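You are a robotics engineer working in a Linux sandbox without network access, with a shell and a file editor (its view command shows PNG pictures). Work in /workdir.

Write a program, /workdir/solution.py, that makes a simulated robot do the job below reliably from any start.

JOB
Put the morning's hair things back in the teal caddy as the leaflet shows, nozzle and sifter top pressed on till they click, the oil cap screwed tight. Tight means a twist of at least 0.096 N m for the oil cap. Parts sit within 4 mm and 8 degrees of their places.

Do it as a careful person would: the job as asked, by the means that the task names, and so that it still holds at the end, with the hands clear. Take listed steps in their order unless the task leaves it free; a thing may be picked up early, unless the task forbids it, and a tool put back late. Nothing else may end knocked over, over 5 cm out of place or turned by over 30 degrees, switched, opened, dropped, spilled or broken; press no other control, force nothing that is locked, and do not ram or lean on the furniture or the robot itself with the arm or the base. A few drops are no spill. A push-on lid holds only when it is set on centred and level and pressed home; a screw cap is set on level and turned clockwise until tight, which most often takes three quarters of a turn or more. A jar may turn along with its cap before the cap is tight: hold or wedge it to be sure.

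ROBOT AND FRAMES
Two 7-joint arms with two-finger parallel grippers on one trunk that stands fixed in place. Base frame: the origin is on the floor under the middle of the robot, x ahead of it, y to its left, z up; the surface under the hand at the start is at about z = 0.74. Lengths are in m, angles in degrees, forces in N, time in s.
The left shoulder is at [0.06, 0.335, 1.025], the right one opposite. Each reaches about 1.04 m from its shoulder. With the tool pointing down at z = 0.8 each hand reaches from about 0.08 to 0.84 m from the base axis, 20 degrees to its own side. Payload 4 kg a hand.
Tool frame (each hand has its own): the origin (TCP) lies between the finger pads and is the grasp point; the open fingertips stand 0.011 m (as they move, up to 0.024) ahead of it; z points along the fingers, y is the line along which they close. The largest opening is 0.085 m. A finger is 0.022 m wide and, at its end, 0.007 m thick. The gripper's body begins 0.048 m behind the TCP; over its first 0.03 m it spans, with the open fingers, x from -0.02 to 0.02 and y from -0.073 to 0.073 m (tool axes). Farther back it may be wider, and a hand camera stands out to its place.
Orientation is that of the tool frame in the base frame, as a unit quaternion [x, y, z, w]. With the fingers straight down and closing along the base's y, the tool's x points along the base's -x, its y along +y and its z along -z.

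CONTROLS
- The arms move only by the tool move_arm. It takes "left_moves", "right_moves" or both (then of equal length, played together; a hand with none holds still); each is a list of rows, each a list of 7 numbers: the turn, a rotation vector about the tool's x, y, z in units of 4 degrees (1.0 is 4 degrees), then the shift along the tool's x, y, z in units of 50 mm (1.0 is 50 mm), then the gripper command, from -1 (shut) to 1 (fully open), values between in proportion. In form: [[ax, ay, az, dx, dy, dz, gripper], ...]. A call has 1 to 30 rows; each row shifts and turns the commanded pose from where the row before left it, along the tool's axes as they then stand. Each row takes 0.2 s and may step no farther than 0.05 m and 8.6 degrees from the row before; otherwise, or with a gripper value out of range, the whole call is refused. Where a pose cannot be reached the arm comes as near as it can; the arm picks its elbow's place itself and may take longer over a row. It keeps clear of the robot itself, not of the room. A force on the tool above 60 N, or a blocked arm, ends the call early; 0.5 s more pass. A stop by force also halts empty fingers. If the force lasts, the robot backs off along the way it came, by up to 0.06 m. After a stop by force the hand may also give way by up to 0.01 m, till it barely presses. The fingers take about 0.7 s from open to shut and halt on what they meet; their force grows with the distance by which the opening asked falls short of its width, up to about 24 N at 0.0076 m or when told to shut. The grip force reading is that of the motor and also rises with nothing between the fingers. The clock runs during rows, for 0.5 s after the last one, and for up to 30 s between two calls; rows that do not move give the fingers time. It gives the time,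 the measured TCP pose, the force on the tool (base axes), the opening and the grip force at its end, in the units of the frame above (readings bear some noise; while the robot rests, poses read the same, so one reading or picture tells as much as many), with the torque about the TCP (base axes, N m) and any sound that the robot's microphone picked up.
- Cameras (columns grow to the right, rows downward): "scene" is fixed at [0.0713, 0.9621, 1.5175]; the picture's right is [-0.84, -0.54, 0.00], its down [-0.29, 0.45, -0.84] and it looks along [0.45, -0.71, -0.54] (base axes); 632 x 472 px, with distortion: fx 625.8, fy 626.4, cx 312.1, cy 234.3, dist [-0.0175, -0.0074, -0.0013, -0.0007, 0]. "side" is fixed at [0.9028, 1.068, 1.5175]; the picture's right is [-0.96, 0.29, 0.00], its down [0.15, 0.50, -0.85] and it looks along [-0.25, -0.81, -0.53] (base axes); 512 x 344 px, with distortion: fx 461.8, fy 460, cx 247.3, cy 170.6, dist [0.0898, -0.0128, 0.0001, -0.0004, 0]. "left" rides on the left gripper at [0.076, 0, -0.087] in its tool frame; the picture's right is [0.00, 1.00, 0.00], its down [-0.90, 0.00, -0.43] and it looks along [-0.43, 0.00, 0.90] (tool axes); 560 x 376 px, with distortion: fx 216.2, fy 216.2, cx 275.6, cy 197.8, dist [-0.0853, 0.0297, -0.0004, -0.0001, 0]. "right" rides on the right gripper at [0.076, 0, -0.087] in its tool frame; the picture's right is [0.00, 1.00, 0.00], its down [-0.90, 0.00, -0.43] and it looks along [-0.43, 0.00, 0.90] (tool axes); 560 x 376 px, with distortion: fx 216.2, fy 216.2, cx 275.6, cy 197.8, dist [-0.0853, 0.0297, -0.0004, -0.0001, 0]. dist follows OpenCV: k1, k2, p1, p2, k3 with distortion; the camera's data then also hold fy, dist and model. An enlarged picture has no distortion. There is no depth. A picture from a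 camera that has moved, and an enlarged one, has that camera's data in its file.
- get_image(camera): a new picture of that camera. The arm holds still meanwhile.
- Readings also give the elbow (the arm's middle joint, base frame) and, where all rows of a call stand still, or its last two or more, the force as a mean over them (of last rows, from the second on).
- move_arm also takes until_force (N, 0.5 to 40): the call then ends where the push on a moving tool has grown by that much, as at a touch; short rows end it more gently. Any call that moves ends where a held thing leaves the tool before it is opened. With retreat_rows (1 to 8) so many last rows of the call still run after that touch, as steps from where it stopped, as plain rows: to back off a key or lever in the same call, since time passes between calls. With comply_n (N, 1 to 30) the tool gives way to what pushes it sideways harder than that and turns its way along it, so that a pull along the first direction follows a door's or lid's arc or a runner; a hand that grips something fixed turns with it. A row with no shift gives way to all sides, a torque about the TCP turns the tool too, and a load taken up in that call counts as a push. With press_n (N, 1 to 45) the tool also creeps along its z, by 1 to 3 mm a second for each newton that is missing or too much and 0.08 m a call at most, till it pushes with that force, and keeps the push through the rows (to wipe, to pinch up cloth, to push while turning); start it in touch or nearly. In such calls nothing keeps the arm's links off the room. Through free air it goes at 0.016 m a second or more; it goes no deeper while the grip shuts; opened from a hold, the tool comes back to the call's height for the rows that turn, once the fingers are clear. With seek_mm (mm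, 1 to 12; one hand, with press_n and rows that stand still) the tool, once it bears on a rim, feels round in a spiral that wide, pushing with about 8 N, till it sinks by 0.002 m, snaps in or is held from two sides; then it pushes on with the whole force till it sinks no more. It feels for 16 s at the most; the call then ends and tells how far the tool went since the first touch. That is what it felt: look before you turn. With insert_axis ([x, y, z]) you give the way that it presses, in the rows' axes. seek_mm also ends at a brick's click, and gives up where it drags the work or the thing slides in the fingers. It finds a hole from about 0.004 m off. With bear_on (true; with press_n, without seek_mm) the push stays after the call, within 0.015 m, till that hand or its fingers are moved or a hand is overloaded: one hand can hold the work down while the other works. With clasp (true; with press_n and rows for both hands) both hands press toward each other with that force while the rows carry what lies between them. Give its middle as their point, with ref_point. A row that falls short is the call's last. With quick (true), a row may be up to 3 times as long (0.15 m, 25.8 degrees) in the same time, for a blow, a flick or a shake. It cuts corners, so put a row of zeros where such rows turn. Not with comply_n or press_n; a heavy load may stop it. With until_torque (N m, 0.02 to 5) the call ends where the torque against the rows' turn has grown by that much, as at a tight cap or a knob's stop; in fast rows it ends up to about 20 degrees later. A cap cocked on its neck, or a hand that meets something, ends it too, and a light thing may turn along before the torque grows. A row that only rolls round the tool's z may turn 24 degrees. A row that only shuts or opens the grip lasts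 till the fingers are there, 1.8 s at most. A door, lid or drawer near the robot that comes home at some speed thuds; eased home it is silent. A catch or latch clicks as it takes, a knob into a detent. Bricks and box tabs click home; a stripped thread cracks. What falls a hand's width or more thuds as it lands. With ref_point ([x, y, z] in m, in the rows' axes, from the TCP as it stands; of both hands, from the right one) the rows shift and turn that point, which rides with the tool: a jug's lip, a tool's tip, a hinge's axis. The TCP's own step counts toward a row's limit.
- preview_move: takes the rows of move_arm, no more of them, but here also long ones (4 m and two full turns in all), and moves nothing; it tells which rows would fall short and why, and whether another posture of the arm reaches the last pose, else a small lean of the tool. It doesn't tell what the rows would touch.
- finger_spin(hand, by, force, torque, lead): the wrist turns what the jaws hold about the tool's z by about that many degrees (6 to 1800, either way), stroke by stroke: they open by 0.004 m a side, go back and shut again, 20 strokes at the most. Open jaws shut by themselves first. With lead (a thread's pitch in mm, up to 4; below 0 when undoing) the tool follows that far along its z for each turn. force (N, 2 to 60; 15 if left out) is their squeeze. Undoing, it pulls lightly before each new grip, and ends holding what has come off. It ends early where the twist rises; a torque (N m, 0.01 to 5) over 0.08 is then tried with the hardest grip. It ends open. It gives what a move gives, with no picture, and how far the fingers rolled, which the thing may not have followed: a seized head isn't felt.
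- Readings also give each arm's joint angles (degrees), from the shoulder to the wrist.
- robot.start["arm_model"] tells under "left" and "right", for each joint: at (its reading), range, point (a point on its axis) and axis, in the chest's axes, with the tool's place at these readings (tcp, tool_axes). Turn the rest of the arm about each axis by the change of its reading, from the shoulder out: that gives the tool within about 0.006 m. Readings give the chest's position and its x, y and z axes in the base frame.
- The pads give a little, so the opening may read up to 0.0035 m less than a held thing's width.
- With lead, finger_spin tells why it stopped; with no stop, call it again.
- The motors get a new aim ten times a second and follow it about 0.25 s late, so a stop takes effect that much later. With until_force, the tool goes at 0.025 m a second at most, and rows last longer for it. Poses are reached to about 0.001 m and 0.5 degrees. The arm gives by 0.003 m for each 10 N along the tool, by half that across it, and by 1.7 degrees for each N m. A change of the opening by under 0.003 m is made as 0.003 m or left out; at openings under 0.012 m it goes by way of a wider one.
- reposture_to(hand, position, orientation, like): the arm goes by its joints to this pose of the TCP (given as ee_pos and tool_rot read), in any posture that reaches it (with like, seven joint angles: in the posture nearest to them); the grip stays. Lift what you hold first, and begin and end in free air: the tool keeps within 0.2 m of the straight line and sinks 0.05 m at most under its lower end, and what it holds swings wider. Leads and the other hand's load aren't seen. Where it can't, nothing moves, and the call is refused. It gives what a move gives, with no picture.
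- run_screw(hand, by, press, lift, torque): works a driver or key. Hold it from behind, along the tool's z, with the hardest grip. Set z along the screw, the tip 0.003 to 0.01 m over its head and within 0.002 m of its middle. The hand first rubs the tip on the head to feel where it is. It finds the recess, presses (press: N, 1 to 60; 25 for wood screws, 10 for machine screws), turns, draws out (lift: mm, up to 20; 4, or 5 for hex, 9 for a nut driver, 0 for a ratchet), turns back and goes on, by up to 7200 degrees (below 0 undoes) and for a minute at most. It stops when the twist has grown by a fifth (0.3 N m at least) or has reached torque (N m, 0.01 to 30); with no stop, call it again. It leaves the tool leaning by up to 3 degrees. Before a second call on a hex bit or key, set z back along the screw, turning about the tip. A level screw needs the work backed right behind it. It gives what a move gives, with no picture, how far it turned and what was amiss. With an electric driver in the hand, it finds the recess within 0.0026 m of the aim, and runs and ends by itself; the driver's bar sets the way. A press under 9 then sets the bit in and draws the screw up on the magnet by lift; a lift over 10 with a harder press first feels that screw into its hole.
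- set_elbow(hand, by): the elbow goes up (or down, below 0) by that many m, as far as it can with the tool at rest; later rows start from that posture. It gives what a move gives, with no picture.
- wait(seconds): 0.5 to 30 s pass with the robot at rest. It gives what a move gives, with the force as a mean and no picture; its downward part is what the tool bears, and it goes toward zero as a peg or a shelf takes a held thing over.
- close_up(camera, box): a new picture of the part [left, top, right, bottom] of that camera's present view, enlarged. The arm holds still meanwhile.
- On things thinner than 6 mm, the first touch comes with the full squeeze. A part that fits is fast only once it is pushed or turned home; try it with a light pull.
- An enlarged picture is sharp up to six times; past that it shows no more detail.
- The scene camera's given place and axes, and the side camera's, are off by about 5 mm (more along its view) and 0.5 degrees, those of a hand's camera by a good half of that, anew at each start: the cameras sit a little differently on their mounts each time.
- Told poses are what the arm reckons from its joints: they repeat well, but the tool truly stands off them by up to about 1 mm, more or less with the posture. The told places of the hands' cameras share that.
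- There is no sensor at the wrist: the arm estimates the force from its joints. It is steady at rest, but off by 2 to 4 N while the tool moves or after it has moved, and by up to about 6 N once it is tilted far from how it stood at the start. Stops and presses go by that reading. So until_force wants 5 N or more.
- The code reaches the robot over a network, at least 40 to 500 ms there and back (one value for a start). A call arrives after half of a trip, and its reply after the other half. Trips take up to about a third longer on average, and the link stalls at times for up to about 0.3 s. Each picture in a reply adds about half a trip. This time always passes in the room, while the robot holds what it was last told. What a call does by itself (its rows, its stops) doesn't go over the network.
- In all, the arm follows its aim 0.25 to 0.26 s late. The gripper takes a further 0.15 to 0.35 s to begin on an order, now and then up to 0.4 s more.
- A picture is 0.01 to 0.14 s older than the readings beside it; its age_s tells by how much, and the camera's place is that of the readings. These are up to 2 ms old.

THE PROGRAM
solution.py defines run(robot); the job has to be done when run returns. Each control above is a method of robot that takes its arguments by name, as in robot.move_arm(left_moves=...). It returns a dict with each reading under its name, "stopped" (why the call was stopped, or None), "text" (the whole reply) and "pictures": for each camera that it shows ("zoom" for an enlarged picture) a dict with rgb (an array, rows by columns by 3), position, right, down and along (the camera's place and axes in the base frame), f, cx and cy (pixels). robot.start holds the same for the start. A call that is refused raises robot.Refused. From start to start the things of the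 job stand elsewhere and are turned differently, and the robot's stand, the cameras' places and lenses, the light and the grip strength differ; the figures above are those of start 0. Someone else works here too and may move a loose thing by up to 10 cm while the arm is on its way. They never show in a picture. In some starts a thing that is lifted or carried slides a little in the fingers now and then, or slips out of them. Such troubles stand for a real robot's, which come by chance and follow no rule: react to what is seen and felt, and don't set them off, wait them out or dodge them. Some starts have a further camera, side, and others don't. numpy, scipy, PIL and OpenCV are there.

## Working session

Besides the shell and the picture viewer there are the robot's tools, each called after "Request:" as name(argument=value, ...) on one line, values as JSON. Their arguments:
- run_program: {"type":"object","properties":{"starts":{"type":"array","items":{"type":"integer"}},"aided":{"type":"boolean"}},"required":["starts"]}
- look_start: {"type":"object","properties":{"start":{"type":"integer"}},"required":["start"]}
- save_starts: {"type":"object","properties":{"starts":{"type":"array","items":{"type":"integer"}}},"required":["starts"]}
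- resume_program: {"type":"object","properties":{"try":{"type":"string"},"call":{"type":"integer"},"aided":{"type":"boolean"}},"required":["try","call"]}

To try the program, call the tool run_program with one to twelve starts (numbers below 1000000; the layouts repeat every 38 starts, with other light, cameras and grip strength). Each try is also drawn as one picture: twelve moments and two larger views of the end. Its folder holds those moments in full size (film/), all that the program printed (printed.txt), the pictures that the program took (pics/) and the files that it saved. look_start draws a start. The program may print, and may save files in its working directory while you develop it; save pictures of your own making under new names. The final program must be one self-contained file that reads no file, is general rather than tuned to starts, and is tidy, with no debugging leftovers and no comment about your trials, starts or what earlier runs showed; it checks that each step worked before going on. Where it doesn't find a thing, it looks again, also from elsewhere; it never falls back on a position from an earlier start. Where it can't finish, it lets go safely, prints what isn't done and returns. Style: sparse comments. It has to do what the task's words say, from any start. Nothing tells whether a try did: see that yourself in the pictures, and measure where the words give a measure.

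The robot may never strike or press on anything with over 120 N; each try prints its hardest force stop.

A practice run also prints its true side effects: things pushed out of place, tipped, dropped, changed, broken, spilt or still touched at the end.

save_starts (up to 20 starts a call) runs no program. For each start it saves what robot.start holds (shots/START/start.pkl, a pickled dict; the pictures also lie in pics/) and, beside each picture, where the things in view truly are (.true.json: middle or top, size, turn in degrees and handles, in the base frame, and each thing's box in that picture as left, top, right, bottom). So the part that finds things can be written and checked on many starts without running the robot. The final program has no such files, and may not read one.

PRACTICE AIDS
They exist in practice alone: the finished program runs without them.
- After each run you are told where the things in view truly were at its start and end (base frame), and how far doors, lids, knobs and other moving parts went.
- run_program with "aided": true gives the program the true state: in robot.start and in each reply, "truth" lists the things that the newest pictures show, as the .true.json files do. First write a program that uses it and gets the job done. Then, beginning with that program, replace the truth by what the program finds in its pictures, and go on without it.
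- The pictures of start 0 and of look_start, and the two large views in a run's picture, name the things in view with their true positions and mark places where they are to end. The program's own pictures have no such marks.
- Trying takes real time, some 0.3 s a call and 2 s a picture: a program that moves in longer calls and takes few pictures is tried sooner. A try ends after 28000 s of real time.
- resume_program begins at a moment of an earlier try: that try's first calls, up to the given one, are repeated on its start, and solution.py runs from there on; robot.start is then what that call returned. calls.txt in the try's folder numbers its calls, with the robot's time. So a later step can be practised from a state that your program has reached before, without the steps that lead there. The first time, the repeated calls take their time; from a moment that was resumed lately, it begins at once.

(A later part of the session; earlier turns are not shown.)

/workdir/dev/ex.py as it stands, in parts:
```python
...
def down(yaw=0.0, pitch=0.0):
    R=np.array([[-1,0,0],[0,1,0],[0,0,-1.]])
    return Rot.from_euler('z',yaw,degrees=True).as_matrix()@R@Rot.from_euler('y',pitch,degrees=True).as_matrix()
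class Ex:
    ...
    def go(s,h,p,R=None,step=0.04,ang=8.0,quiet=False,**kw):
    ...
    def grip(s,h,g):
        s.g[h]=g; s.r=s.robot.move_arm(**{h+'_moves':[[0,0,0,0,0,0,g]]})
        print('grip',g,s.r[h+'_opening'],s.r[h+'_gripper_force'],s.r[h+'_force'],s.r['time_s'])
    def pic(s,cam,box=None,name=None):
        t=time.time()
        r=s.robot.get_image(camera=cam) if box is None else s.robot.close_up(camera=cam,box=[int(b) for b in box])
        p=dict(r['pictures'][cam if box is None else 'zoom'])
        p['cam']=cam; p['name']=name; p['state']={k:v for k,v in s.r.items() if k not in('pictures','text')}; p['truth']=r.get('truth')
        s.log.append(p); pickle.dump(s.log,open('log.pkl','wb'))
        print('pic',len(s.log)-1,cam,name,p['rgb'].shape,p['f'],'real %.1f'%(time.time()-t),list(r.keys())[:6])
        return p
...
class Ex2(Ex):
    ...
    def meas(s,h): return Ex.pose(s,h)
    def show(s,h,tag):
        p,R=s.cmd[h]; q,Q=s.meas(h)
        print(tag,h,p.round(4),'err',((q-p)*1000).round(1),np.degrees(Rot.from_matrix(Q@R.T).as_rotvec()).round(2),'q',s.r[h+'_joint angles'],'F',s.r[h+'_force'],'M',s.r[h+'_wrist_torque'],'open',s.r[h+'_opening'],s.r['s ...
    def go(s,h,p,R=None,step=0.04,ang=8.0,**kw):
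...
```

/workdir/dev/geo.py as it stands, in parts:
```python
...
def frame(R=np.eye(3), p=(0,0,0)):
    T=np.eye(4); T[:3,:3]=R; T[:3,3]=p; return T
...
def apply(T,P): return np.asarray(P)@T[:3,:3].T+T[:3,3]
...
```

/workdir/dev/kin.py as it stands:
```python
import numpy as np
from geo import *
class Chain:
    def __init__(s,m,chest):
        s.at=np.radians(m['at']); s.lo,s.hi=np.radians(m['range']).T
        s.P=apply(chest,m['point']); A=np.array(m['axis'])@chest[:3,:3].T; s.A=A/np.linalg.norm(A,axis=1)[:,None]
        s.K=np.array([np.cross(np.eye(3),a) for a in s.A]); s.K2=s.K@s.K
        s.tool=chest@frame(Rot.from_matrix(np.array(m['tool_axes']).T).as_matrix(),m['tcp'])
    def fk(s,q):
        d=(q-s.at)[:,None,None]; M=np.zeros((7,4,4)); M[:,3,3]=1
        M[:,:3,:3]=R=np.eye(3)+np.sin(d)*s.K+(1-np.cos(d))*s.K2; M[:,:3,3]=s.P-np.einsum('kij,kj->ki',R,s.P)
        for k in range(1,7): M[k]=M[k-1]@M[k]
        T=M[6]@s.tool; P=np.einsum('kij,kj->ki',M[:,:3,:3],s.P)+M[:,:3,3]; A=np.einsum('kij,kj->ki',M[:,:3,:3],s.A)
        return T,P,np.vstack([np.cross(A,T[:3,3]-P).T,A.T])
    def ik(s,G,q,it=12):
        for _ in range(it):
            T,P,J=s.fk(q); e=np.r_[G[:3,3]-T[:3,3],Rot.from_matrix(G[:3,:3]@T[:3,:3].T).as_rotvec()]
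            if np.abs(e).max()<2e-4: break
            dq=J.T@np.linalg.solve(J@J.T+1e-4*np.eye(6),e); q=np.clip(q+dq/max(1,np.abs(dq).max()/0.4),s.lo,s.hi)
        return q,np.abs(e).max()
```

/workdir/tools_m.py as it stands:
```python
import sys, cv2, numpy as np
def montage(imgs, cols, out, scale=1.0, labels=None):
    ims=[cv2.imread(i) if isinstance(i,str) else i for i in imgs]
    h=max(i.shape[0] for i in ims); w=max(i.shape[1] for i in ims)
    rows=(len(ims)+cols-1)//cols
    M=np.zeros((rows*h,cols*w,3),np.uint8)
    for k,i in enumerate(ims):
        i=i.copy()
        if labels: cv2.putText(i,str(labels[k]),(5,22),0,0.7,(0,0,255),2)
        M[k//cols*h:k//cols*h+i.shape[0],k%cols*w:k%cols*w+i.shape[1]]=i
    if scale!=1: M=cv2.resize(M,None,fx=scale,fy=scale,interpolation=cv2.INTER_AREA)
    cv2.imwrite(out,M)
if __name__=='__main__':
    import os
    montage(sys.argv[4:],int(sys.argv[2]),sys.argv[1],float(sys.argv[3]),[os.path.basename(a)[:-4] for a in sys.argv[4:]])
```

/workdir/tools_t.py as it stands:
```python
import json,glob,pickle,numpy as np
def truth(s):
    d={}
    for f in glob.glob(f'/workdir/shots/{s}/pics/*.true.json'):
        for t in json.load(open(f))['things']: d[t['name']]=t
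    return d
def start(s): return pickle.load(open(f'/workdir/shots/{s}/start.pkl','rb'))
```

```bash
cd /workdir && python3 -c "
from tools_t import *
names=['hair care caddy','coconut oil bottle','dripper nozzle','oil cap','powder shaker','sifter top','hair band jar','small hairbrush','wide-tooth comb']
print('   ',' '.join('%-11s'%x[-10:] for x in names))
for s in range(38):
    t=truth(s); o=[]
    for n in names:
        v=t.get(n)
        if v is None: o.append('   --   '); continue
        m=v['centre']; o.append('%d,%d/%s%s'%(round(m[0]*100),round(m[1]*100),('%d'%v['yaw']) if n in (names[0],names[1],names[4],names[7],names[8]) else '', 'T%d'%v['tilt'] if v['tilt'] and n not in names[7:] else ''))
    st=start(s)
    print('%2d'%s,' '.join('%-11s'%x for x in o), 'S' if 'side' in st['pictures'] else '', np.round(st['left_ee_pos'],2), np.round(st['right_ee_pos'],2))
print(start(0)['arm_model'])
"
```

```text
    care caddy  oil bottle  per nozzle  oil cap     der shaker  sifter top  r band jar   hairbrush  tooth comb 
 0 63,9/102    77,12/74    62,27/      43,23/      60,-16/78   52,-18/     74,-36/     70,-23/-85  69,38/-81   S [0.52 0.16 1.02] [ 0.47 -0.27  1.09]
 1 37,22/-165  61,6/90     54,26/      46,5/       67,-2/-132  66,-25/     69,17/      62,-12/-100 53,46/-78   S [0.55 0.29 0.99] [ 0.44 -0.13  1.08]
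 2 62,16/-10   65,32/-37   49,42/T110  42,29/      68,-6/-133  39,16/      71,2/       46,-14/-73  62,46/-100  S [0.52 0.36 1.01] [ 0.45 -0.09  1.08]
 3 56,8/103    71,8/-159   47,26/      59,25/      35,5/-37    44,-18/     64,-12/     62,-24/-81  66,41/-110  S [0.5  0.22 1.02] [ 0.51 -0.18  1.05]
 4 67,2/-90    53,2/-150   65,24/      78,12/      78,2/-93    54,-7/      70,-32/     66,-21/-71  63,31/-113  S [0.5  0.2  1.03] [ 0.48 -0.25  1.02]
 5 73,-5/-3    75,10/176   57,25/      74,17/      54,-5/71    59,-21/     46,-10/     75,-28/-123 74,38/-99   S [0.45 0.1  1.09] [ 0.5  -0.3   1.04]
 6 66,4/-10    70,34/126   62,28/      60,21/      50,-16/-34  69,-25/     47,13/      64,-16/-98  55,40/-83   S [0.5  0.21 1.  ] [ 0.5  -0.22  1.04]
 7 61,-10/-97  59,10/179   74,18/      49,-14/     47,-28/-7   75,-8/      50,9/       64,-28/-91  52,27/-97   S [0.53 0.12 1.  ] [ 0.47 -0.27  1.01]
 8 67,-3/-90   72,20/-134  59,40/      54,0/       71,-19/-180 51,-6/      48,8/       62,-30/-99  58,26/-114  S [0.5  0.21 1.04] [ 0.46 -0.28  1.06]
 9 66,1/-21    50,27/-82   77,25/      49,9/       59,-40/58   63,-14/     40,-12/     63,-26/-113 63,34/-91   S [0.44 0.12 1.07] [ 0.45 -0.3   1.09]
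10 60,2/-29    39,7/10     53,25/      64,24/      68,-14/98   50,-15/     39,-5/      52,-26/-112 53,36/-95   S [0.44 0.12 1.05] [ 0.48 -0.25  1.07]
11 70,25/-91   61,-3/-90   60,3/       53,36/      45,7/-98    72,-25/     72,6/       57,-14/-80  64,48/-80   S [0.42 0.18 1.07] [ 0.52 -0.16  1.04]
12 50,4/130    66,7/1      57,29/      57,23/      73,12/19    57,-21/     71,-15/     73,-26/-77  71,34/-94   S [0.49 0.23 1.03] [ 0.49 -0.23  0.99]
13 48,-9/42    52,12/104   73,19/      43,10/      71,-4/-162  62,-45/     52,-30/     67,-36/-81  66,23/-86   S [0.45 0.07 1.04] [ 0.47 -0.27  1.04]
14 58,3/-92    70,0/134    69,8/       36,16/      56,-34/-93  44,3/       44,-13/     55,-25/-91  57,27/-81   S [0.43 0.17 1.06] [ 0.47 -0.27  1.05]
15 56,1/6      78,15/88    73,17/      68,14/      76,-35/125  52,-14/     81,-15/     67,-16/-60  62,38/-95   S [0.53 0.11 1.02] [ 0.51 -0.27  1.04]
16 63,11/-94   63,29/29    40,25/      49,4/       76,7/-63    50,20/      74,-14/     60,-17/-71  65,43/-88   S [0.47 0.27 1.05] [ 0.53 -0.11  1.01]
17 54,16/-56   72,22/165   73,29/      50,36/      47,-13/-17  59,-13/     74,-31/     68,-23/-92  67,40/-94   S [0.48 0.26 0.99] [ 0.42 -0.18  1.07]
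18 66,-5/97    51,3/53     52,-12/     79,-4/      78,6/95     75,-47/     48,-5/      66,-34/-98  67,25/-123  S [0.37 0.04 1.06] [ 0.46 -0.28  1.05]
19 65,-2/146   43,-6/51    53,17/      39,10/      60,-28/104  46,-23/     76,-38/     60,-40/-89  57,29/-92   S [0.45 0.08 1.08] [ 0.51 -0.43  1.03]
20 68,-7/-98   82,-5/-176  51,-7/      61,10/      54,-16/144  53,4/       44,-17/     75,-30/-104 59,23/-90   S [0.52 0.17 1.03] [ 0.49 -0.39  1.05]
21 56,10/-83   69,23/111   43,18/      39,12/      69,-5/86    45,-8/      56,-20/     71,-19/-88  57,38/-73   S [0.49 0.23 1.03] [ 0.44 -0.14  1.06]
22 64,3/-88    51,21/-52   69,20/      50,0/       69,-21/160  76,-2/      50,-7/      53,-23/-75  68,33/-102  S [0.52 0.15 0.99] [ 0.5  -0.21  1.02]
23 50,0/1      72,16/-137  47,17/      68,-4/      58,-22/17   45,-17/     72,-14/     48,-36/-75  50,33/-84   S [0.53 0.13 1.  ] [ 0.47 -0.27  1.03]
24 75,11/94    65,34/170   78,29/      58,30/      63,0/86     51,12/      51,1/       64,-10/-67  66,45/-86   S [0.51 0.36 1.04] [ 0.53 -0.12  1.  ]
25 62,7/-77    70,28/108   76,16/      55,30/      74,-13/119  58,-17/     78,0/       63,-26/-102 76,44/-94   S [0.44 0.13 1.08] [ 0.47 -0.27  1.09]
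26 50,-6/-101  72,3/73     51,33/      61,19/      64,12/-63   64,-10/     71,-6/      53,-32/-124 67,39/-94   S [0.5  0.22 1.04] [ 0.41 -0.21  1.09]
27 51,6/-105   70,15/58    39,24/      66,-3/      65,-15/-160 65,4/       44,-12/     53,-27/-117 63,34/-123  S [0.52 0.16 1.01] [ 0.44 -0.14  1.05]
28 66,-2/-97   51,15/0     72,15/      48,7/       81,8/-14    70,-40/     50,-8/      72,-26/-70  68,35/-98   S [0.53 0.11 0.99] [ 0.54 -0.35  0.99]
29 44,0/164    66,12/-16   51,24/      78,4/       75,21/84    78,-14/     70,3/       59,-26/-99  56,43/-90   S [0.49 0.23 0.99] [ 0.41 -0.2   1.08]
30 50,14/-166  40,31/-87   65,45/      69,12/      68,-27/61   72,-10/     56,-5/      57,-14/-83  57,44/-52   S [0.48 0.25 1.07] [ 0.53 -0.14  1.  ]
31 44,14/89    61,21/-78   55,11/      56,28/      60,-3/153   46,-8/      67,7/       59,-18/-80  53,43/-100  S [0.43 0.17 1.06] [ 0.43 -0.16  1.06]
32 57,7/-90    70,17/130   43,17/      44,30/      70,4/-34    50,-12/     44,10/      64,-20/-103 67,40/-113  S [0.49 0.23 1.05] [ 0.49 -0.24  1.07]
33 57,3/-89    37,28/-47   70,24/      69,1/       46,-16/99   41,14/      69,-6/      61,-22/-59  56,41/-85   S [0.47 0.27 1.02] [ 0.51 -0.19  1.04]
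34 71,3/-122   51,-5/82    79,26/      74,23/      70,-36/93   58,-18/     79,-20/     68,-28/-93  61,33/-85   S [0.44 0.13 1.08] [ 0.45 -0.31  1.05]
35 64,14/-89   43,19/-113  77,34/      78,9/       70,-8/-142  77,1/       44,-6/      70,-16/-93  68,46/-80   S [0.46 0.29 1.07] [ 0.51 -0.19  1.01]
36 66,2/-170   44,13/152   64,20/      52,-11/     59,-16/129  49,-25/     60,-40/     62,-31/-86  59,32/-85   S [0.44 0.15 1.06] [ 0.47 -0.27  1.03]
37 52,7/6      67,23/-161  41,22/      70,12/      58,-6/-17   71,4/       44,-11/     60,-16/-110 46,39/-120  S [0.48 0.25 1.01] [ 0.44 -0.12  1.07]
{'left': {'at': [3.43, 28.29, -26.9, 77.52, 12.7, 77.07, 149.61], 'range': [[-175.0, 175.0], [-126.0, 126.0], [-175.0, 175.0], [2.0, 145.0], [-175.0, 175.0], [-117.0, 117.0], [-175.0, 175.0]], 'point': [[0.06, 0.33, -0.1284], [0.0603, 0.3354, 0.0], [0.1602, 0.3358, 0.1853], [0.2569, 0.3243, 0.3719], [0.4293, 0.216, 0.3269], [0.5183, 0.1637, 0.3033], [0.5184, 0.1634, 0.1359]], 'axis': [[0.0, 0.0, -1.0], [0.0598, 0.9982, 0.0], [0.473, -0.0283, 0.8806], [0.451, 0.8664, -0.2144], [0.8412, -0.4929, -0.2224], [0.5056, 0.8628, 0.0], [0.0012, -0.0006, -1.0]], 'slides': [False, False, False, False, False, False, False], 'tcp': [0.5186, 0.1633, -0.0062], 'tool_axes': [[-1.0, -0.0003, -0.0012], [-0.0003, 1.0, -0.0006], [0.0012, -0.0006, -1.0]]}, 'right': {'at': [-35.79, 29.27, -73.34, 80.06, 28.0, 90.65, 145.07], 'range': [[-175.0, 175.0], [-126.0, 126.0], [-175.0, 175.0], [2.0, 145.0], [-175.0, 175.0], [-117.0, 117.0], [-175.0, 175.0]], 'point': [[0.06, -0.33, -0.1284], [0.0569, -0.3344, 0.0], [0.1366, -0.3997, 0.1835], [0.2168, -0.4552, 0.37], [0.3844, -0.3314, 0.3756], [0.4712, -0.2707, 0.377], [0.4714, -0.2706, 0.2095]], 'axis': [[0.0, 0.0, 1.0], [0.5848, 0.8112, 0.0], [-0.3966, 0.2859, -0.8723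], [-0.5103, 0.7213, 0.4684], [-0.8201, -0.5721, -0.0126], [-0.5721, 0.8202, -0.0012], [-0.0017, 0.0002, 1.0]], 'slides': [False, False, False, False, False, False, False], 'tcp': [0.4716, -0.2706, 0.0675], 'tool_axes': [[-1.0, 0.0006, -0.0017], [0.0006, 1.0, -0.0002], [0.0017, -0.0002, -1.0]]}}
```

```bash
cd /workdir && python3 -c "
import cv2
from tools_m import montage
montage([f'shots/{s}/pics/000_{c}.png' for s in (2,5,11,24) for c in ('scene','left','right')],3,'tmp/a.png',0.75)
"
```

```text
(no output)
```

View /workdir/tmp/a.png

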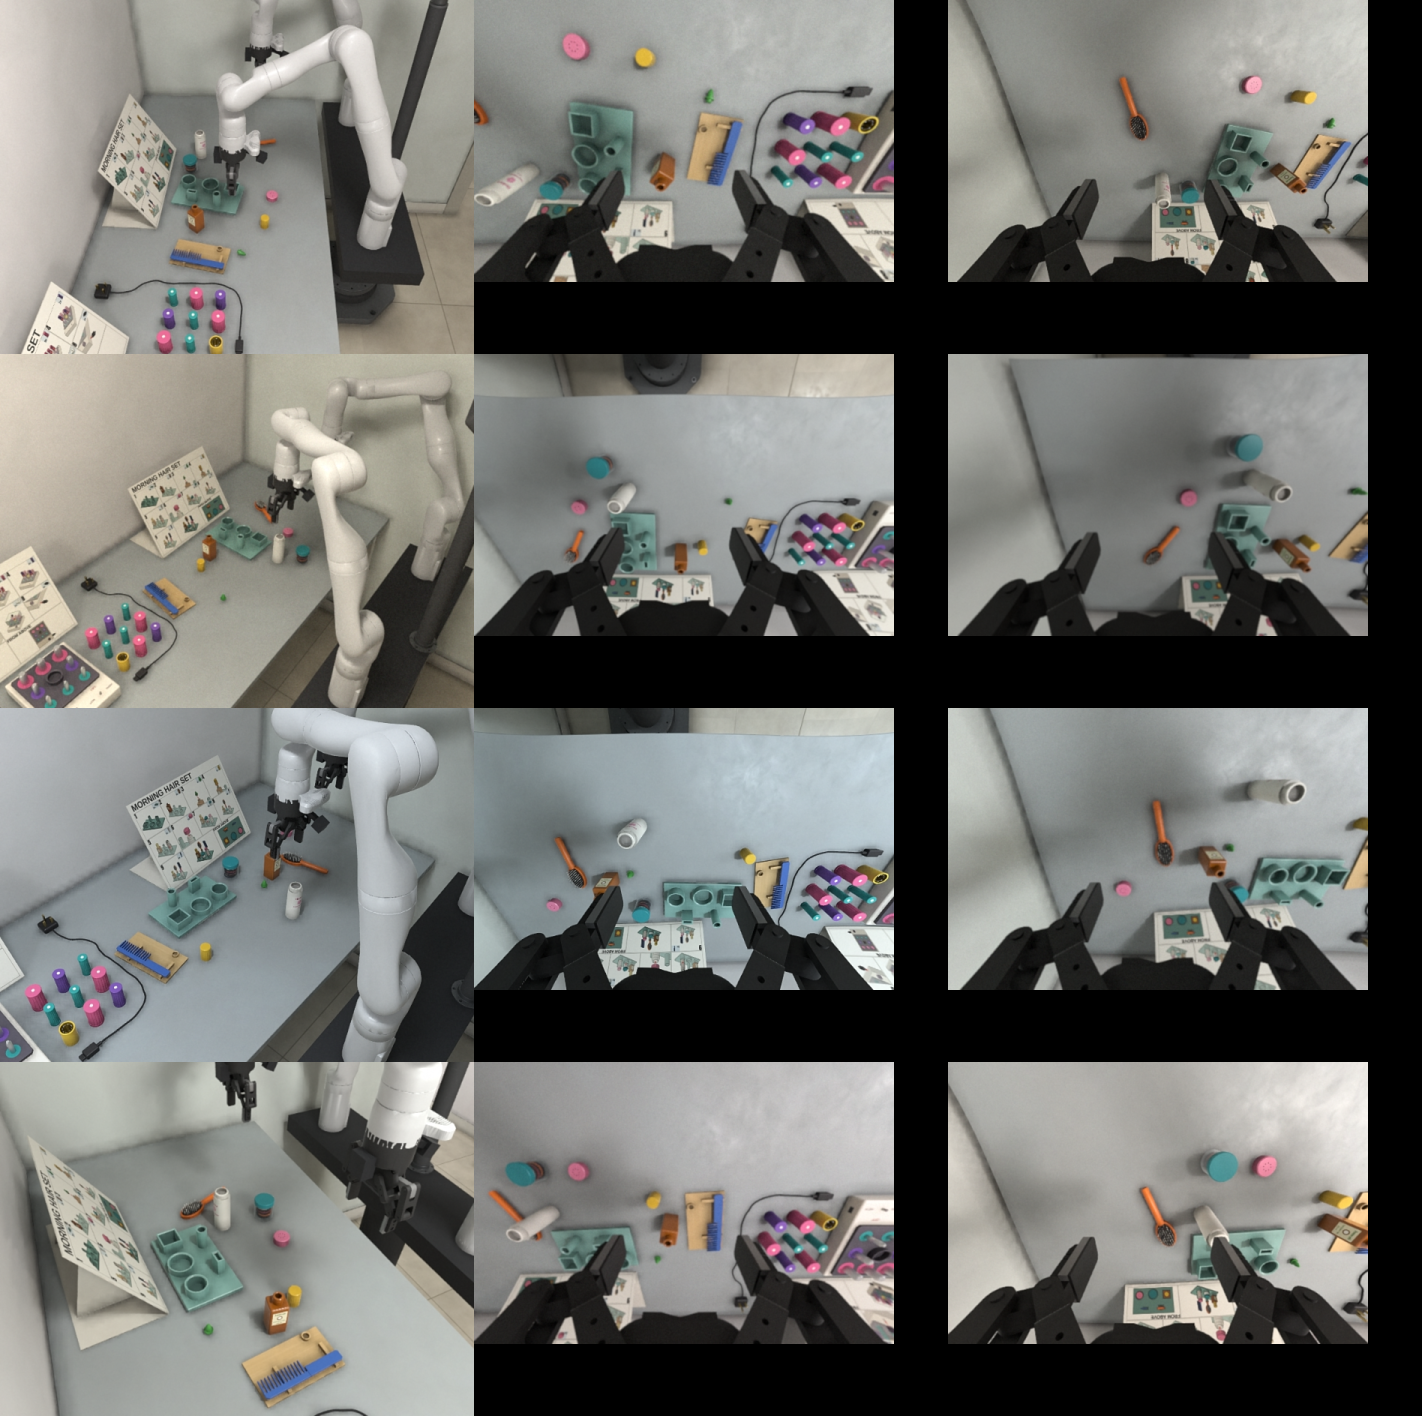

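```bash
cd /workdir && cat > solution.py <<'EOF'
import sys; sys.path[:0]=['/workdir/dev','/workdir']
from ex import *
from tools_t import truth
def tip(w): return (24-(57.15-np.sqrt(57.15**2-(w/2-6)**2)))/1000
def txt(r): return [l for l in r['text'].split('\n') if not l.startswith(('left_e','left_t','left_j','right_','chest','left joints','right joints'))]
def run(robot):
    E=Ex2(robot); t=truth(31); h='left'
    def g(w): E.grip(h,max(-1,min(1,w/42.5-1)))
    def tr(*names):
        r=robot.get_image(camera='side')
        for x in r['truth']['things'] if isinstance(r['truth'],dict) else r['truth']:
            if any(n in x['name'] for n in names): print('  TRUE',x['name'],x['centre'],x['yaw'],x['tilt'],x['foot_top_z'])
    C=frame(rz(t['hair care caddy']['yaw']),t['hair care caddy']['centre'][:2]+[0.74])
    w=apply(C,[-.082,-.030,.014])
    b=t['coconut oil bottle']; p=np.array(b['centre']); p[2]=0.74+0.062+tip(40)
    R=down(b['yaw']+90)
    E.r=robot.set_elbow(hand=h,by=0.05); E.show(h,'elbow')
    E.go(h,p+[0,0,0.1],R); g(62); E.go(h,p,R,step=0.025); g(0); E.go(h,p+[0,0,0.11],R,step=0.025)
    E.pic(h,None,'bottle in hand')
    R=down(t['hair care caddy']['yaw']-90); q=w+[0,0,0.062+tip(40)]
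    E.go(h,q+[0,0,0.096],R); E.go(h,q+[0,0,0.036],R); E.pic(h,[140,50,420,238],'bottle over well')
    E.go(h,q-[0,0,0.004],R,until_force=8); tr('bottle','caddy')
    g(58); E.go(h,q+[0,0,0.1],R); tr('bottle','caddy')
    p=np.array(t['dripper nozzle']['centre']); p[2]=0.74+0.011+tip(12)
    E.go(h,[p[0],p[1],0.93],R); g(36); E.go(h,p+[0,0,0.03],R); E.pic(h,[200,90,360,197],'nozzle below'); E.go(h,p,R,step=0.015); g(0); E.go(h,[p[0],p[1],0.93],R)
    q=w+[0,0,0.108+0.011+tip(12)]
    E.go(h,q+[0,0,0.02],R); E.pic(h,[200,90,360,197],'nozzle over neck')
    E.go(h,q-[0,0,0.003],R,until_force=6,step=0.005); tr('nozzle','bottle')
    E.r=robot.move_arm(left_moves=[[0,0,0,0,0,0,-1]]*10,press_n=25,seek_mm=3); E.cmd[h]=E.meas(h); print(txt(E.r)); E.show(h,'seek'); tr('nozzle','bottle')
    E.pic(h,[200,90,360,197],'nozzle pressed')
    g(36); E.go(h,q+[0,0,0.04],R); tr('nozzle','bottle')
    p=np.array(t['oil cap']['centre']); p[2]=0.74+0.016+tip(30)
    E.go(h,[p[0],p[1],0.95],R); g(52); E.go(h,p,R); g(0); E.go(h,[p[0],p[1],0.95],R)
    q=w+[0,0,0.108+0.016+tip(30)]
    E.go(h,q+[0,0,0.035],R); E.pic(h,[180,70,380,204],'cap over neck')
    E.go(h,q-[0,0,0.02],R,until_force=6,step=0.005); tr('cap','bottle')
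    E.pic(h,[180,70,380,204],'cap on')
    for k in range(3):
        E.r=robot.finger_spin(hand=h,by=120,force=15,torque=0.12,lead=3); E.cmd[h]=E.meas(h); print(txt(E.r)); E.show(h,'spin'); tr('cap','bottle')
    g(52); E.go(h,q+[0,0,0.06],R); tr('cap','bottle')
EOF
```

```text
(no output)
```

Request:
run_program(starts=[31], aided=true)

```text
start 31: the program ran to its end; ended at 114 s after 51 calls; force stops 0; side effects: none; picture: runs/008_start31/film.png
truly, at the start (base frame, m): hair care caddy middle [0.437, 0.137, 0.774], turned 89.0 degrees; coconut oil bottle middle [0.61, 0.206, 0.794], turned -78.0 degrees; powder shaker middle [0.604, -0.028, 0.798], turned 153.0 degrees; hair band jar middle [0.667, 0.068, 0.769], turned 64.0 degrees; small hairbrush middle [0.587, -0.184, 0.752], turned -80.0 degrees; wide-tooth comb middle [0.528, 0.43, 0.759], turned -100.0 degrees; dripper nozzle middle [0.547, 0.109, 0.754], turned -153.0 degrees; oil cap middle [0.555, 0.281, 0.762], turned -165.0 degrees; sifter top middle [0.462, -0.082, 0.75], turned 62.0 degrees; wooden rest middle [0.523, 0.408, 0.748], turned -100.0 degrees
truly, at the end (base frame, m): hair care caddy middle [0.437, 0.137, 0.774], turned 89.0 degrees; coconut oil bottle middle [0.467, 0.055, 0.808], turned -92.0 degrees; powder shaker middle [0.604, -0.028, 0.798], turned 153.0 degrees; hair band jar middle [0.667, 0.068, 0.769], turned 64.0 degrees; small hairbrush middle [0.587, -0.184, 0.752], turned -80.0 degrees; wide-tooth comb middle [0.528, 0.43, 0.759], turned -100.0 degrees; dripper nozzle middle [0.467, 0.055, 0.869], turned -153.0 degrees; oil cap middle [0.467, 0.055, 0.87], turned -165.0 degrees; sifter top middle [0.462, -0.082, 0.75],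 turned 62.0 degrees; wooden rest middle [0.523, 0.408, 0.748], turned -100.0 degrees; caddy leaflet middle [0.869, 0.028, 0.873], turned -88.0 degrees
ot t 61.7 ["stopped in row 12 (left hand): the force on the tool changed by as much as was asked; the commanded pose now lies on the row's line, as far along as the tool got"]
  TRUE coconut oil bottle [0.466, 0.054, 0.808] -91.0 0 [0.754, 0.862]
  TRUE oil cap [0.466, 0.054, 0.873] -165.0 0 [0.85, 0.895]
pic 6 left cap on (375, 560, 3) 580.8 real 1.0 ['stopped', 'text', '2.69 times; it has an f, cx and cy of its own', 'truth', 'pictures']
['time_s: 78.4', 'left_force: [0.9, -0.6, 1.0]', 'left_mean force: [0.82, -0.69, 0.86]', 'left_wrist_torque: [0.05, 0.32, 0.01]', 'left_opening: 0.0437', 'left_gripper_force: 0.1', 'fingers rolled: 120.0', 'strokes: 2']
spin left [0.4667 0.0542 0.8885] err [0. 0. 0.] [0. 0. 0.] q [10.1, 39.7, -39.8, 90.3, 28.2, 60.0, 123.8] F [0.9, -0.6, 1.0] M [0.05, 0.32, 0.01] open 0.0437 None t 78.4 ['fingers rolled: 120.0', 'strokes: 2']
  TRUE coconut oil bottle [0.466, 0.055, 0.808] -91.0 0 [0.754, 0.862]
  TRUE oil cap [0.466, 0.055, 0.872] 74.0 0 [0.849, 0.894]
['time_s: 95.6', 'left_force: [1.5, 0.9, 1.2]', 'left_mean force: [1.55, 0.61, 1.38]', 'left_wrist_torque: [-0.21, 0.35, -0.05]', 'left_opening: 0.0429', 'left_gripper_force: 0.1', 'fingers rolled: 120.0', 'strokes: 2']
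spin left [0.4661 0.0543 0.8876] err [0. 0. 0.] [0. 0. 0.] q [9.3, 40.0, -40.9, 90.7, 28.9, 59.8, 122.9] F [1.5, 0.9, 1.2] M [-0.21, 0.35, -0.05] open 0.0429 None t 95.6 ['fingers rolled: 120.0', 'strokes: 2']
  TRUE coconut oil bottle [0.467, 0.055, 0.808] -92.0 0 [0.754, 0.862]
  TRUE oil cap [0.467, 0.055, 0.871] -45.0 0 [0.848, 0.893]
['time_s: 112.1', 'left_force: [-0.4, 1.0, 0.9]', 'left_mean force: [-0.22, 1.01, 0.69]', 'left_wrist_torque: [-0.23, 0.05, 0.0]', 'left_opening: 0.0437', 'left_gripper_force: 0.0', 'fingers rolled: 120.0', 'strokes: 2']
spin left [0.4666 0.055  0.8869] err [0. 0. 0.] [0. 0. 0.] q [8.9, 40.1, -41.6, 91.0, 29.8, 59.6, 122.0] F [-0.4, 1.0, 0.9] M [-0.23, 0.05, 0.0] open 0.0437 None t 112.1 ['fingers rolled: 120.0', 'strokes: 2']
  TRUE coconut oil bottle [0.467, 0.055, 0.808] -92.0 0 [0.754, 0.862]
  TRUE oil cap [0.467, 0.055, 0.87] -165.0 0 [0.848, 0.892]
grip 0.22352941176470598 0.0515 0.1 [-0.4, 1.0, 0.9] 113.2
go left [0.4656 0.0545 0.9613] err [0.  0.2 0.5] [-0.46  0.12  0.08] q [7.4, 35.6, -44.8, 83.6, 25.3, 71.0, 125.9] F [1.3, 0.9, 0.1] M [-0.17, 0.23, 0.04] open 0.0515 None t 114.1 []
  TRUE coconut oil bottle [0.467, 0.055, 0.808] -92.0 0 [0.754, 0.862]
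  TRUE oil cap [0.467, 0.055, 0.87] -165.0 0 [0.848, 0.892]
```

```bash
cd /workdir && cut -c1-420 runs/008_start31/printed.txt | head -75; python3 -c "
import pickle,cv2
from tools_m import montage
L=pickle.load(open('runs/008_start31/log.pkl','rb'))
montage([p['rgb'][...,::-1].copy() for p in L],3,'tmp/a.png',0.9,[p['name'] for p in L])"
```

```text
elbow left [0.4285 0.1673 1.0639] err [-0.1  0.   0. ] [ 0.   -0.11  0.  ] q [12.0, 13.7, -15.1, 88.0, 3.6, 78.7, 152.7] F [0.4, -0.5, -0.1] M [-0.04, 0.06, -0.01] open 0.0853 None t 1.6 ['left hand out of reach, approached as far as the arm can: row 1']
go left [0.61   0.206  0.9243] err [-0.8  0.   1. ] [ 0.02 -0.23 -0.18] q [7.3, 40.3, -10.1, 71.1, 7.0, 69.0, 150.7] F [1.1, 0.5, 0.0] M [-0.16, 0.15, -0.11] open 0.0853 None t 4.2 []
grip 0.45882352941176463 0.0624 0.0 [-0.1, 1.1, 0.2] 6.3
go left [0.61   0.206  0.8243] err [-0.1 -0.7  0.1] [ 0.02 -0.23 -0.18] q [7.9, 47.1, -8.7, 78.1, 7.8, 55.2, 149.9] F [0.8, 0.1, 0.8] M [-0.1, 0.13, -0.03] open 0.0624 None t 7.7 []
grip -1 0.04 36.5 [0.7, 1.0, 0.2] 9.5
go left [0.61   0.206  0.9343] err [ 0.  -0.4 -0.7] [ 0.01 -0.11 -0.18] q [7.8, 40.0, -9.2, 70.0, 6.4, 70.4, 151.2] F [1.0, 0.2, -1.6] M [-0.03, 0.24, 0.02] open 0.04 None t 11.1 []
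pic 0 left bottle in hand (376, 560, 3) 216.2 real 1.3 ['stopped', 'text', 'taken', 'truth', 'pictures']
go left [0.4656 0.0545 0.9343] err [ 0.  -0.2 -0.6] [ 0.    0.   -0.26] q [25.2, 31.1, -13.9, 87.0, 8.0, 62.8, 140.3] F [0.4, 0.6, -0.7] M [-0.15, 0.09, 0.07] open 0.04 None t 13.1 []
go left [0.4656 0.0545 0.8743] err [ 0.3 -0.9 -0.3] [-0.   -0.11 -0.26] q [25.4, 35.5, -13.6, 91.8, 9.8, 53.8, 138.7] F [1.0, -0.6, -1.2] M [0.02, 0.24, 0.08] open 0.04 None t 14.0 []
pic 1 left bottle over well (375, 560, 3) 408.7 real 1.0 ['stopped', 'text', '1.89 times; it has an f, cx and cy of its own', 'truth', 'pictures']
go left [0.4656 0.0545 0.8343] err [ 0.4 -0.2  6.8] [-0.   -0.11 -0.15] q [25.5, 38.3, -13.4, 93.9, 11.0, 49.0, 137.7] F [0.2, 1.9, 2.0] M [-0.26, 0.18, 0.04] open 0.04 stopped in row 2 (left hand): the force on the tool changed by as much as was asked; the commanded pose now lies on the row's line, as far along as the tool got t 16.5 ["stopped in row 2 (left hand): the force on the tool changed by as much as was ask
  TRUE hair care caddy [0.437, 0.137, 0.774] 89.0 0 [0.74, 0.809]
  TRUE coconut oil bottle [0.466, 0.055, 0.808] -91.0 0 [0.754, 0.862]
  TRUE caddy leaflet [0.869, 0.028, 0.873] -88.0 0 [0.74, 1.005]
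grip 0.3647058823529412 0.058 0.0 [0.4, 1.3, 1.3] 17.8
go left [0.4656 0.0545 0.9383] err [-0.2 -0.2  0.3] [-0.23  0.12  0.31] q [23.7, 31.0, -16.2, 86.5, 9.0, 63.7, 139.0] F [0.9, 0.7, 0.9] M [-0.16, 0.23, 0.0] open 0.058 None t 18.9 []
  TRUE hair care caddy [0.437, 0.137, 0.774] 89.0 0 [0.74, 0.809]
  TRUE coconut oil bottle [0.466, 0.055, 0.808] -91.0 0 [0.754, 0.862]
  TRUE caddy leaflet [0.869, 0.028, 0.873] -88.0 0 [0.74, 1.005]
go left [0.547 0.109 0.93 ] err [-0.5  0.6 -0.5] [-0.23  0.35  0.31] q [15.9, 37.0, -14.3, 77.3, 8.9, 66.9, 149.8] F [0.8, 0.8, 0.7] M [-0.07, 0.24, 0.05] open 0.058 None t 20.2 []
grip -0.15294117647058825 0.0359 0.0 [0.7, 0.8, 0.5] 21.4
go left [0.547 0.109 0.805] err [ 0.  -0.1  0.3] [-0.23  0.23  0.31] q [17.2, 46.1, -12.0, 85.6, 11.0, 49.6, 148.0] F [2.0, 1.1, 0.7] M [-0.13, 0.35, 0.03] open 0.0359 None t 22.7 []
pic 2 left nozzle below (375, 560, 3) 734.2 real 0.9 ['stopped', 'text', '3.40 times; it has an f, cx and cy of its own', 'truth', 'pictures']
go left [0.547 0.109 0.775] err [-1.2  0.3 -0.7] [-0.11  0.34  0.31] q [17.4, 48.8, -11.7, 86.8, 11.9, 45.8, 147.2] F [-0.1, 0.9, 1.9] M [-0.12, 0.05, 0.0] open 0.0359 None t 24.0 []
grip -1 0.0125 36.6 [0.9, 0.7, 1.7] 25.4
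go left [0.547 0.109 0.93 ] err [-0.4  0.   0.3] [-0.23  0.23  0.31] q [16.2, 36.9, -14.0, 77.2, 8.8, 67.0, 149.8] F [0.1, 1.0, 0.0] M [-0.22, 0.1, 0.07] open 0.0125 None t 26.9 []
go left [0.4656 0.0545 0.917 ] err [-0.4  0.2  0.4] [-0.11  0.12  0.31] q [24.2, 32.4, -15.5, 88.5, 9.3, 60.5, 138.7] F [1.0, 0.0, 0.6] M [0.04, 0.27, 0.03] open 0.0125 None t 28.1 []
pic 3 left nozzle over neck (375, 560, 3) 734.2 real 0.9 ['stopped', 'text', '3.40 times; it has an f, cx and cy of its own', 'truth', 'pictures']
go left [0.4656 0.0545 0.894 ] err [-0.1 -0.2  2. ] [-0.23  0.12  0.31] q [24.1, 34.0, -15.4, 90.1, 9.9, 57.2, 138.3] F [0.7, 0.8, 4.5] M [-0.11, 0.33, 0.05] open 0.0125 None t 29.7 []
  TRUE coconut oil bottle [0.466, 0.055, 0.808] -91.0 0 [0.754, 0.862]
  TRUE dripper nozzle [0.466, 0.055, 0.876] -152.0 0 [0.861, 0.89]
['time_s: 46.2', 'left_force: [1.1, 2.0, 0.8]', 'left_mean force: [0.55, 0.46, 8.63]', 'left_wrist_torque: [-0.1, 0.25, 0.0]', 'left_opening: 0.0125', 'left_gripper_force: 36.8', 'the left tool went since the first touch: [-0.0002, 0.0, -0.0058]', 'heard: snap', 'stopped in row 10 (left hand): it sank and bears again, or is held from two sides; the commanded pose is now the measured one']
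seek left [0.4654 0.054  0.8898] err [0. 0. 0.] [0. 0. 0.] q [23.5, 34.2, -16.6, 91.4, 11.3, 55.4, 137.3] F [1.1, 2.0, 0.8] M [-0.1, 0.25, 0.0] open 0.0125 stopped in row 10 (left hand): it sank and bears again, or is held from two sides; the commanded pose is now the measured one t 46.2 ['the left tool went since the first touch: [-0.0002, 0.0, -0.0058]', 'heard: snap', 'stopped in row 10 (left hand): it sank and be
  TRUE coconut oil bottle [0.466, 0.055, 0.808] -91.0 0 [0.754, 0.862]
  TRUE dripper nozzle [0.466, 0.055, 0.869] -152.0 0 [0.855, 0.884]
pic 4 left nozzle pressed (375, 560, 3) 734.2 real 0.9 ['stopped', 'text', '3.40 times; it has an f, cx and cy of its own', 'truth', 'pictures']
grip -0.15294117647058825 0.0356 0.0 [0.8, 1.6, 0.2] 47.7
go left [0.4656 0.0545 0.937 ] err [ 0.6 -0.1 -0.5] [-0.23  0.   -0.03] q [22.7, 31.4, -17.9, 86.6, 10.2, 63.4, 138.4] F [0.5, 0.4, 0.5] M [-0.12, 0.18, -0.04] open 0.0356 None t 48.7 []
  TRUE coconut oil bottle [0.467, 0.055, 0.808] -91.0 0 [0.754, 0.862]
  TRUE dripper nozzle [0.467, 0.055, 0.869] -152.0 0 [0.855, 0.884]
go left [0.555 0.281 0.95 ] err [ 0.5 -0.1 -0.8] [-0.34  0.   -0.15] q [-4.7, 31.4, -16.1, 83.7, 8.7, 66.1, 168.4] F [0.7, 0.0, -0.3] M [-0.06, 0.11, 0.04] open 0.0356 None t 50.8 []
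grip 0.22352941176470598 0.0515 0.0 [0.9, 0.6, 0.4] 51.9
go left [0.555  0.281  0.7793] err [-0.2 -0.4 -0.3] [-0.23  0.12 -0.03] q [-5.8, 45.9, -18.1, 94.7, 19.0, 42.4, 159.7] F [0.0, -0.2, 0.6] M [-0.02, 0.12, 0.07] open 0.0515 None t 53.7 []
grip -1 0.0289 36.7 [-0.4, -0.3, 0.9] 55.0
go left [0.555 0.281 0.95 ] err [ 0.1  0.1 -0.4] [-0.23  0.12 -0.03] q [-9.7, 32.6, -24.7, 83.4, 13.9, 67.0, 164.0] F [1.0, 0.7, 0.0] M [-0.05, 0.25, -0.05] open 0.0289 None t 56.6 []
go left [0.4656 0.0545 0.9363] err [ 0.6 -0.1 -0.4] [-0.11  0.12  0.08] q [18.1, 32.7, -25.5, 86.4, 14.8, 64.2, 134.5] F [0.6, 0.0, 0.9] M [-0.02, 0.19, 0.04] open 0.0289 None t 58.6 []
pic 5 left cap over neck (375, 560, 3) 580.8 real 1.6 ['stopped', 'text', '2.69 times; it has an f, cx and cy of its own', 'truth', 'pictures']
go left [0.4656 0.0545 0.8813] err [ 0.7 -0.9  7.9] [-0.11  0.12 -0.03] q [18.6, 36.1, -24.7, 90.2, 16.8, 57.4, 132.7] F [-0.6, 0.6, 1.0] M [-0.01, -0.01, -0.06] open 0.0289 stopped in row 12 (left hand): the force on the tool changed by as much as was asked; the commanded pose now lies on the row's line, as far along as the tool got t 61.7 ["stopped in row 12 (left hand): the force on the tool changed by as much as 
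  TRUE coconut oil bottle [0.466, 0.054, 0.808] -91.0 0 [0.754, 0.862]
  TRUE oil cap [0.466, 0.054, 0.873] -165.0 0 [0.85, 0.895]
pic 6 left cap on (375, 560, 3) 580.8 real 1.0 ['stopped', 'text', '2.69 times; it has an f, cx and cy of its own', 'truth', 'pictures']
['time_s: 78.4', 'left_force: [0.9, -0.6, 1.0]', 'left_mean force: [0.82, -0.69, 0.86]', 'left_wrist_torque: [0.05, 0.32, 0.01]', 'left_opening: 0.0437', 'left_gripper_force: 0.1', 'fingers rolled: 120.0', 'strokes: 2']
spin left [0.4667 0.0542 0.8885] err [0. 0. 0.] [0. 0. 0.] q [10.1, 39.7, -39.8, 90.3, 28.2, 60.0, 123.8] F [0.9, -0.6, 1.0] M [0.05, 0.32, 0.01] open 0.0437 None t 78.4 ['fingers rolled: 120.0', 'strokes: 2']
  TRUE coconut oil bottle [0.466, 0.055, 0.808] -91.0 0 [0.754, 0.862]
  TRUE oil cap [0.466, 0.055, 0.872] 74.0 0 [0.849, 0.894]
['time_s: 95.6', 'left_force: [1.5, 0.9, 1.2]', 'left_mean force: [1.55, 0.61, 1.38]', 'left_wrist_torque: [-0.21, 0.35, -0.05]', 'left_opening: 0.0429', 'left_gripper_force: 0.1', 'fingers rolled: 120.0', 'strokes: 2']
spin left [0.4661 0.0543 0.8876] err [0. 0. 0.] [0. 0. 0.] q [9.3, 40.0, -40.9, 90.7, 28.9, 59.8, 122.9] F [1.5, 0.9, 1.2] M [-0.21, 0.35, -0.05] open 0.0429 None t 95.6 ['fingers rolled: 120.0', 'strokes: 2']
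  TRUE coconut oil bottle [0.467, 0.055, 0.808] -92.0 0 [0.754, 0.862]
  TRUE oil cap [0.467, 0.055, 0.871] -45.0 0 [0.848, 0.893]
['time_s: 112.1', 'left_force: [-0.4, 1.0, 0.9]', 'left_mean force: [-0.22, 1.01, 0.69]', 'left_wrist_torque: [-0.23, 0.05, 0.0]', 'left_opening: 0.0437', 'left_gripper_force: 0.0', 'fingers rolled: 120.0', 'strokes: 2']
spin left [0.4666 0.055  0.8869] err [0. 0. 0.] [0. 0. 0.] q [8.9, 40.1, -41.6, 91.0, 29.8, 59.6, 122.0] F [-0.4, 1.0, 0.9] M [-0.23, 0.05, 0.0] open 0.0437 None t 112.1 ['fingers rolled: 120.0', 'strokes: 2']
  TRUE coconut oil bottle [0.467, 0.055, 0.808] -92.0 0 [0.754, 0.862]
  TRUE oil cap [0.467, 0.055, 0.87] -165.0 0 [0.848, 0.892]
grip 0.22352941176470598 0.0515 0.1 [-0.4, 1.0, 0.9] 113.2
go left [0.4656 0.0545 0.9613] err [0.  0.2 0.5] [-0.46  0.12  0.08] q [7.4, 35.6, -44.8, 83.6, 25.3, 71.0, 125.9] F [1.3, 0.9, 0.1] M [-0.17, 0.23, 0.04] open 0.0515 None t 114.1 []
  TRUE coconut oil bottle [0.467, 0.055, 0.808] -92.0 0 [0.754, 0.862]
  TRUE oil cap [0.467, 0.055, 0.87] -165.0 0 [0.848, 0.892]
```

View /workdir/tmp/a.png

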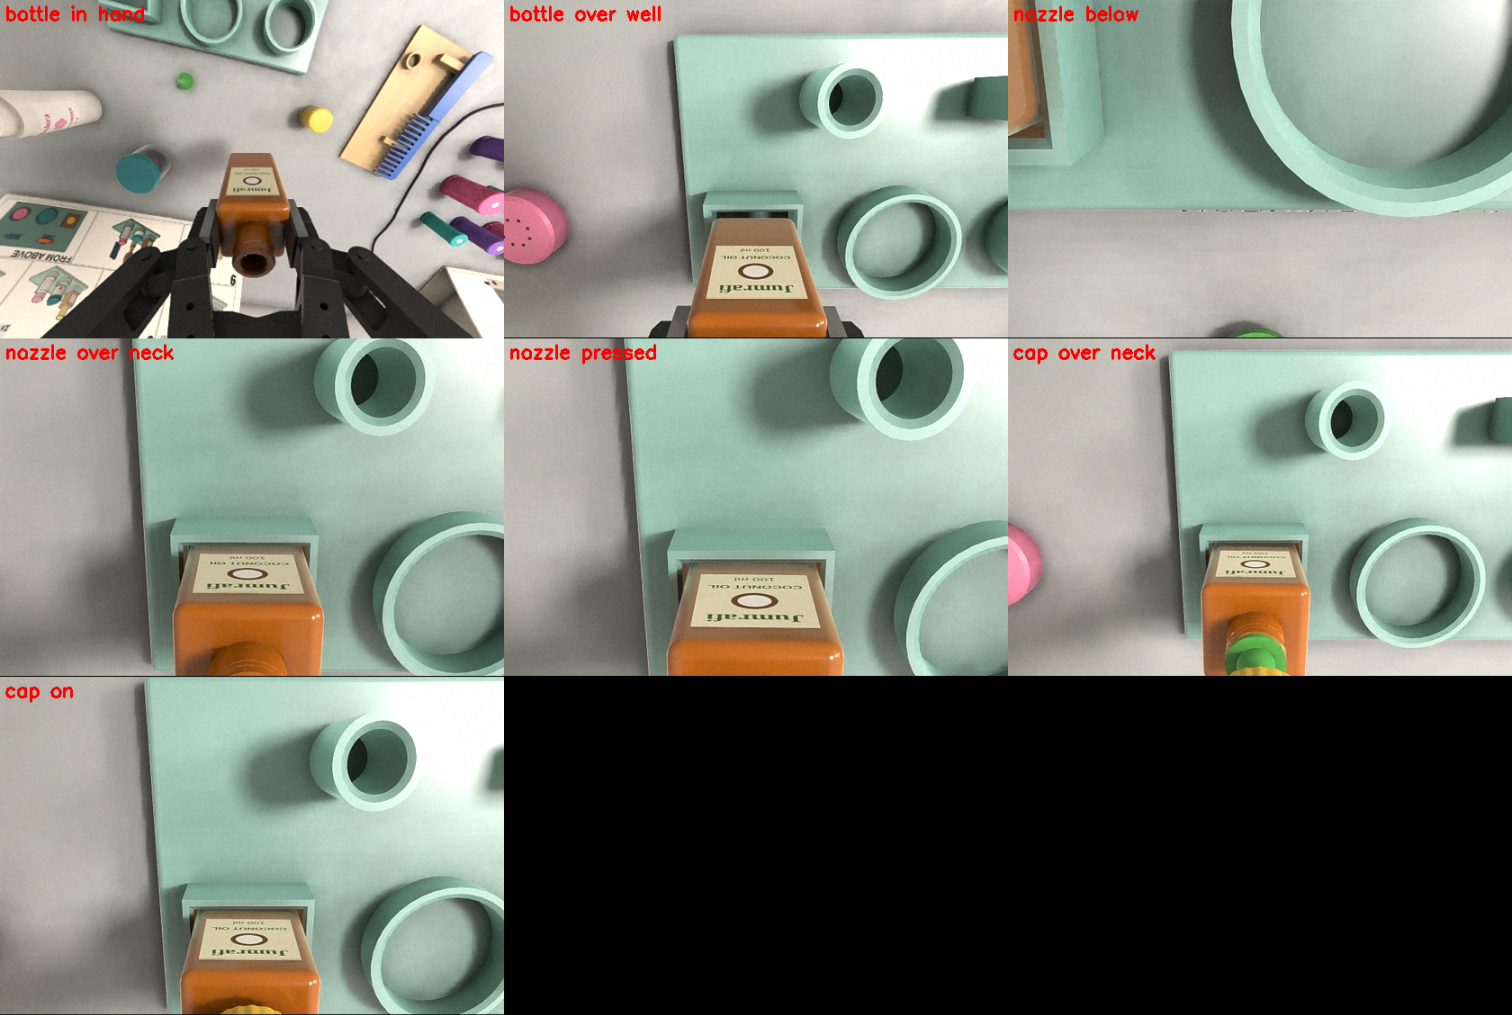

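```bash
cd /workdir && tail -12 runs/008_start31/calls.txt | cut -c1-200; cat > solution.py <<'EOF'
import sys; sys.path[:0]=['/workdir/dev','/workdir']
from ex import *
from tools_t import truth,start
def tip(w): return (24-(57.15-np.sqrt(57.15**2-(w/2-6)**2)))/1000
def txt(r): return [l for l in r['text'].split('\n') if not l.startswith(('left_e','left_t','left_j','right_','chest','left joints','right joints'))]
def run(robot):
    E=Ex2(robot,start(31)['arm_model']); t=truth(31); h='left'
    def g(w): E.grip(h,max(-1,min(1,w/42.5-1)))
    def tr(*names):
        r=robot.get_image(camera='side')
        for x in r['truth']['things'] if isinstance(r['truth'],dict) else r['truth']:
            if any(n in x['name'] for n in names): print('  TRUE',x['name'],x['centre'],x['yaw'],x['tilt'],x['foot_top_z'])
    E.r=robot.set_elbow(hand='right',by=0.15); E.show('right','elbow')
    E.r=robot.set_elbow(hand='right',by=0.15); E.show('right','elbow')
    E.r=robot.set_elbow(hand='left',by=0.15); E.show('left','elbow')
    C=frame(rz(t['hair care caddy']['yaw']),t['hair care caddy']['centre'][:2]+[0.74])
    q=np.array([0.4666,0.055,0.8869])
    g(52); E.go(h,q+[0,0,0.07],down(150)); E.go(h,q,down(150)); g(0)
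    for k in range(30):
        E.r=robot.move_arm(left_moves=[[0,0,1.5,0,0,0.001,-1]]); print(k*6+6,E.r['left_wrist_torque'],E.r['left_force'],np.degrees(Rot.from_matrix(E.meas(h)[1]@down(150).T).as_rotvec()).round(1),[l for l in txt(E.r) if 'heard' in l or 'stop' in l])
        if k%5==4: tr('cap','bottle','caddy')
        if abs(E.r['left_wrist_torque'][2])>0.45: break
    tr('cap','bottle','caddy')
EOF
```

```text
40 61.7 s move_arm
41 61.8 s get_image
42 61.9 s close_up
43 78.4 s finger_spin
44 78.4 s get_image
45 95.6 s finger_spin
46 95.6 s get_image
47 112.1 s finger_spin
48 112.2 s get_image
49 113.2 s move_arm
50 114.1 s move_arm
51 114.2 s get_image
```

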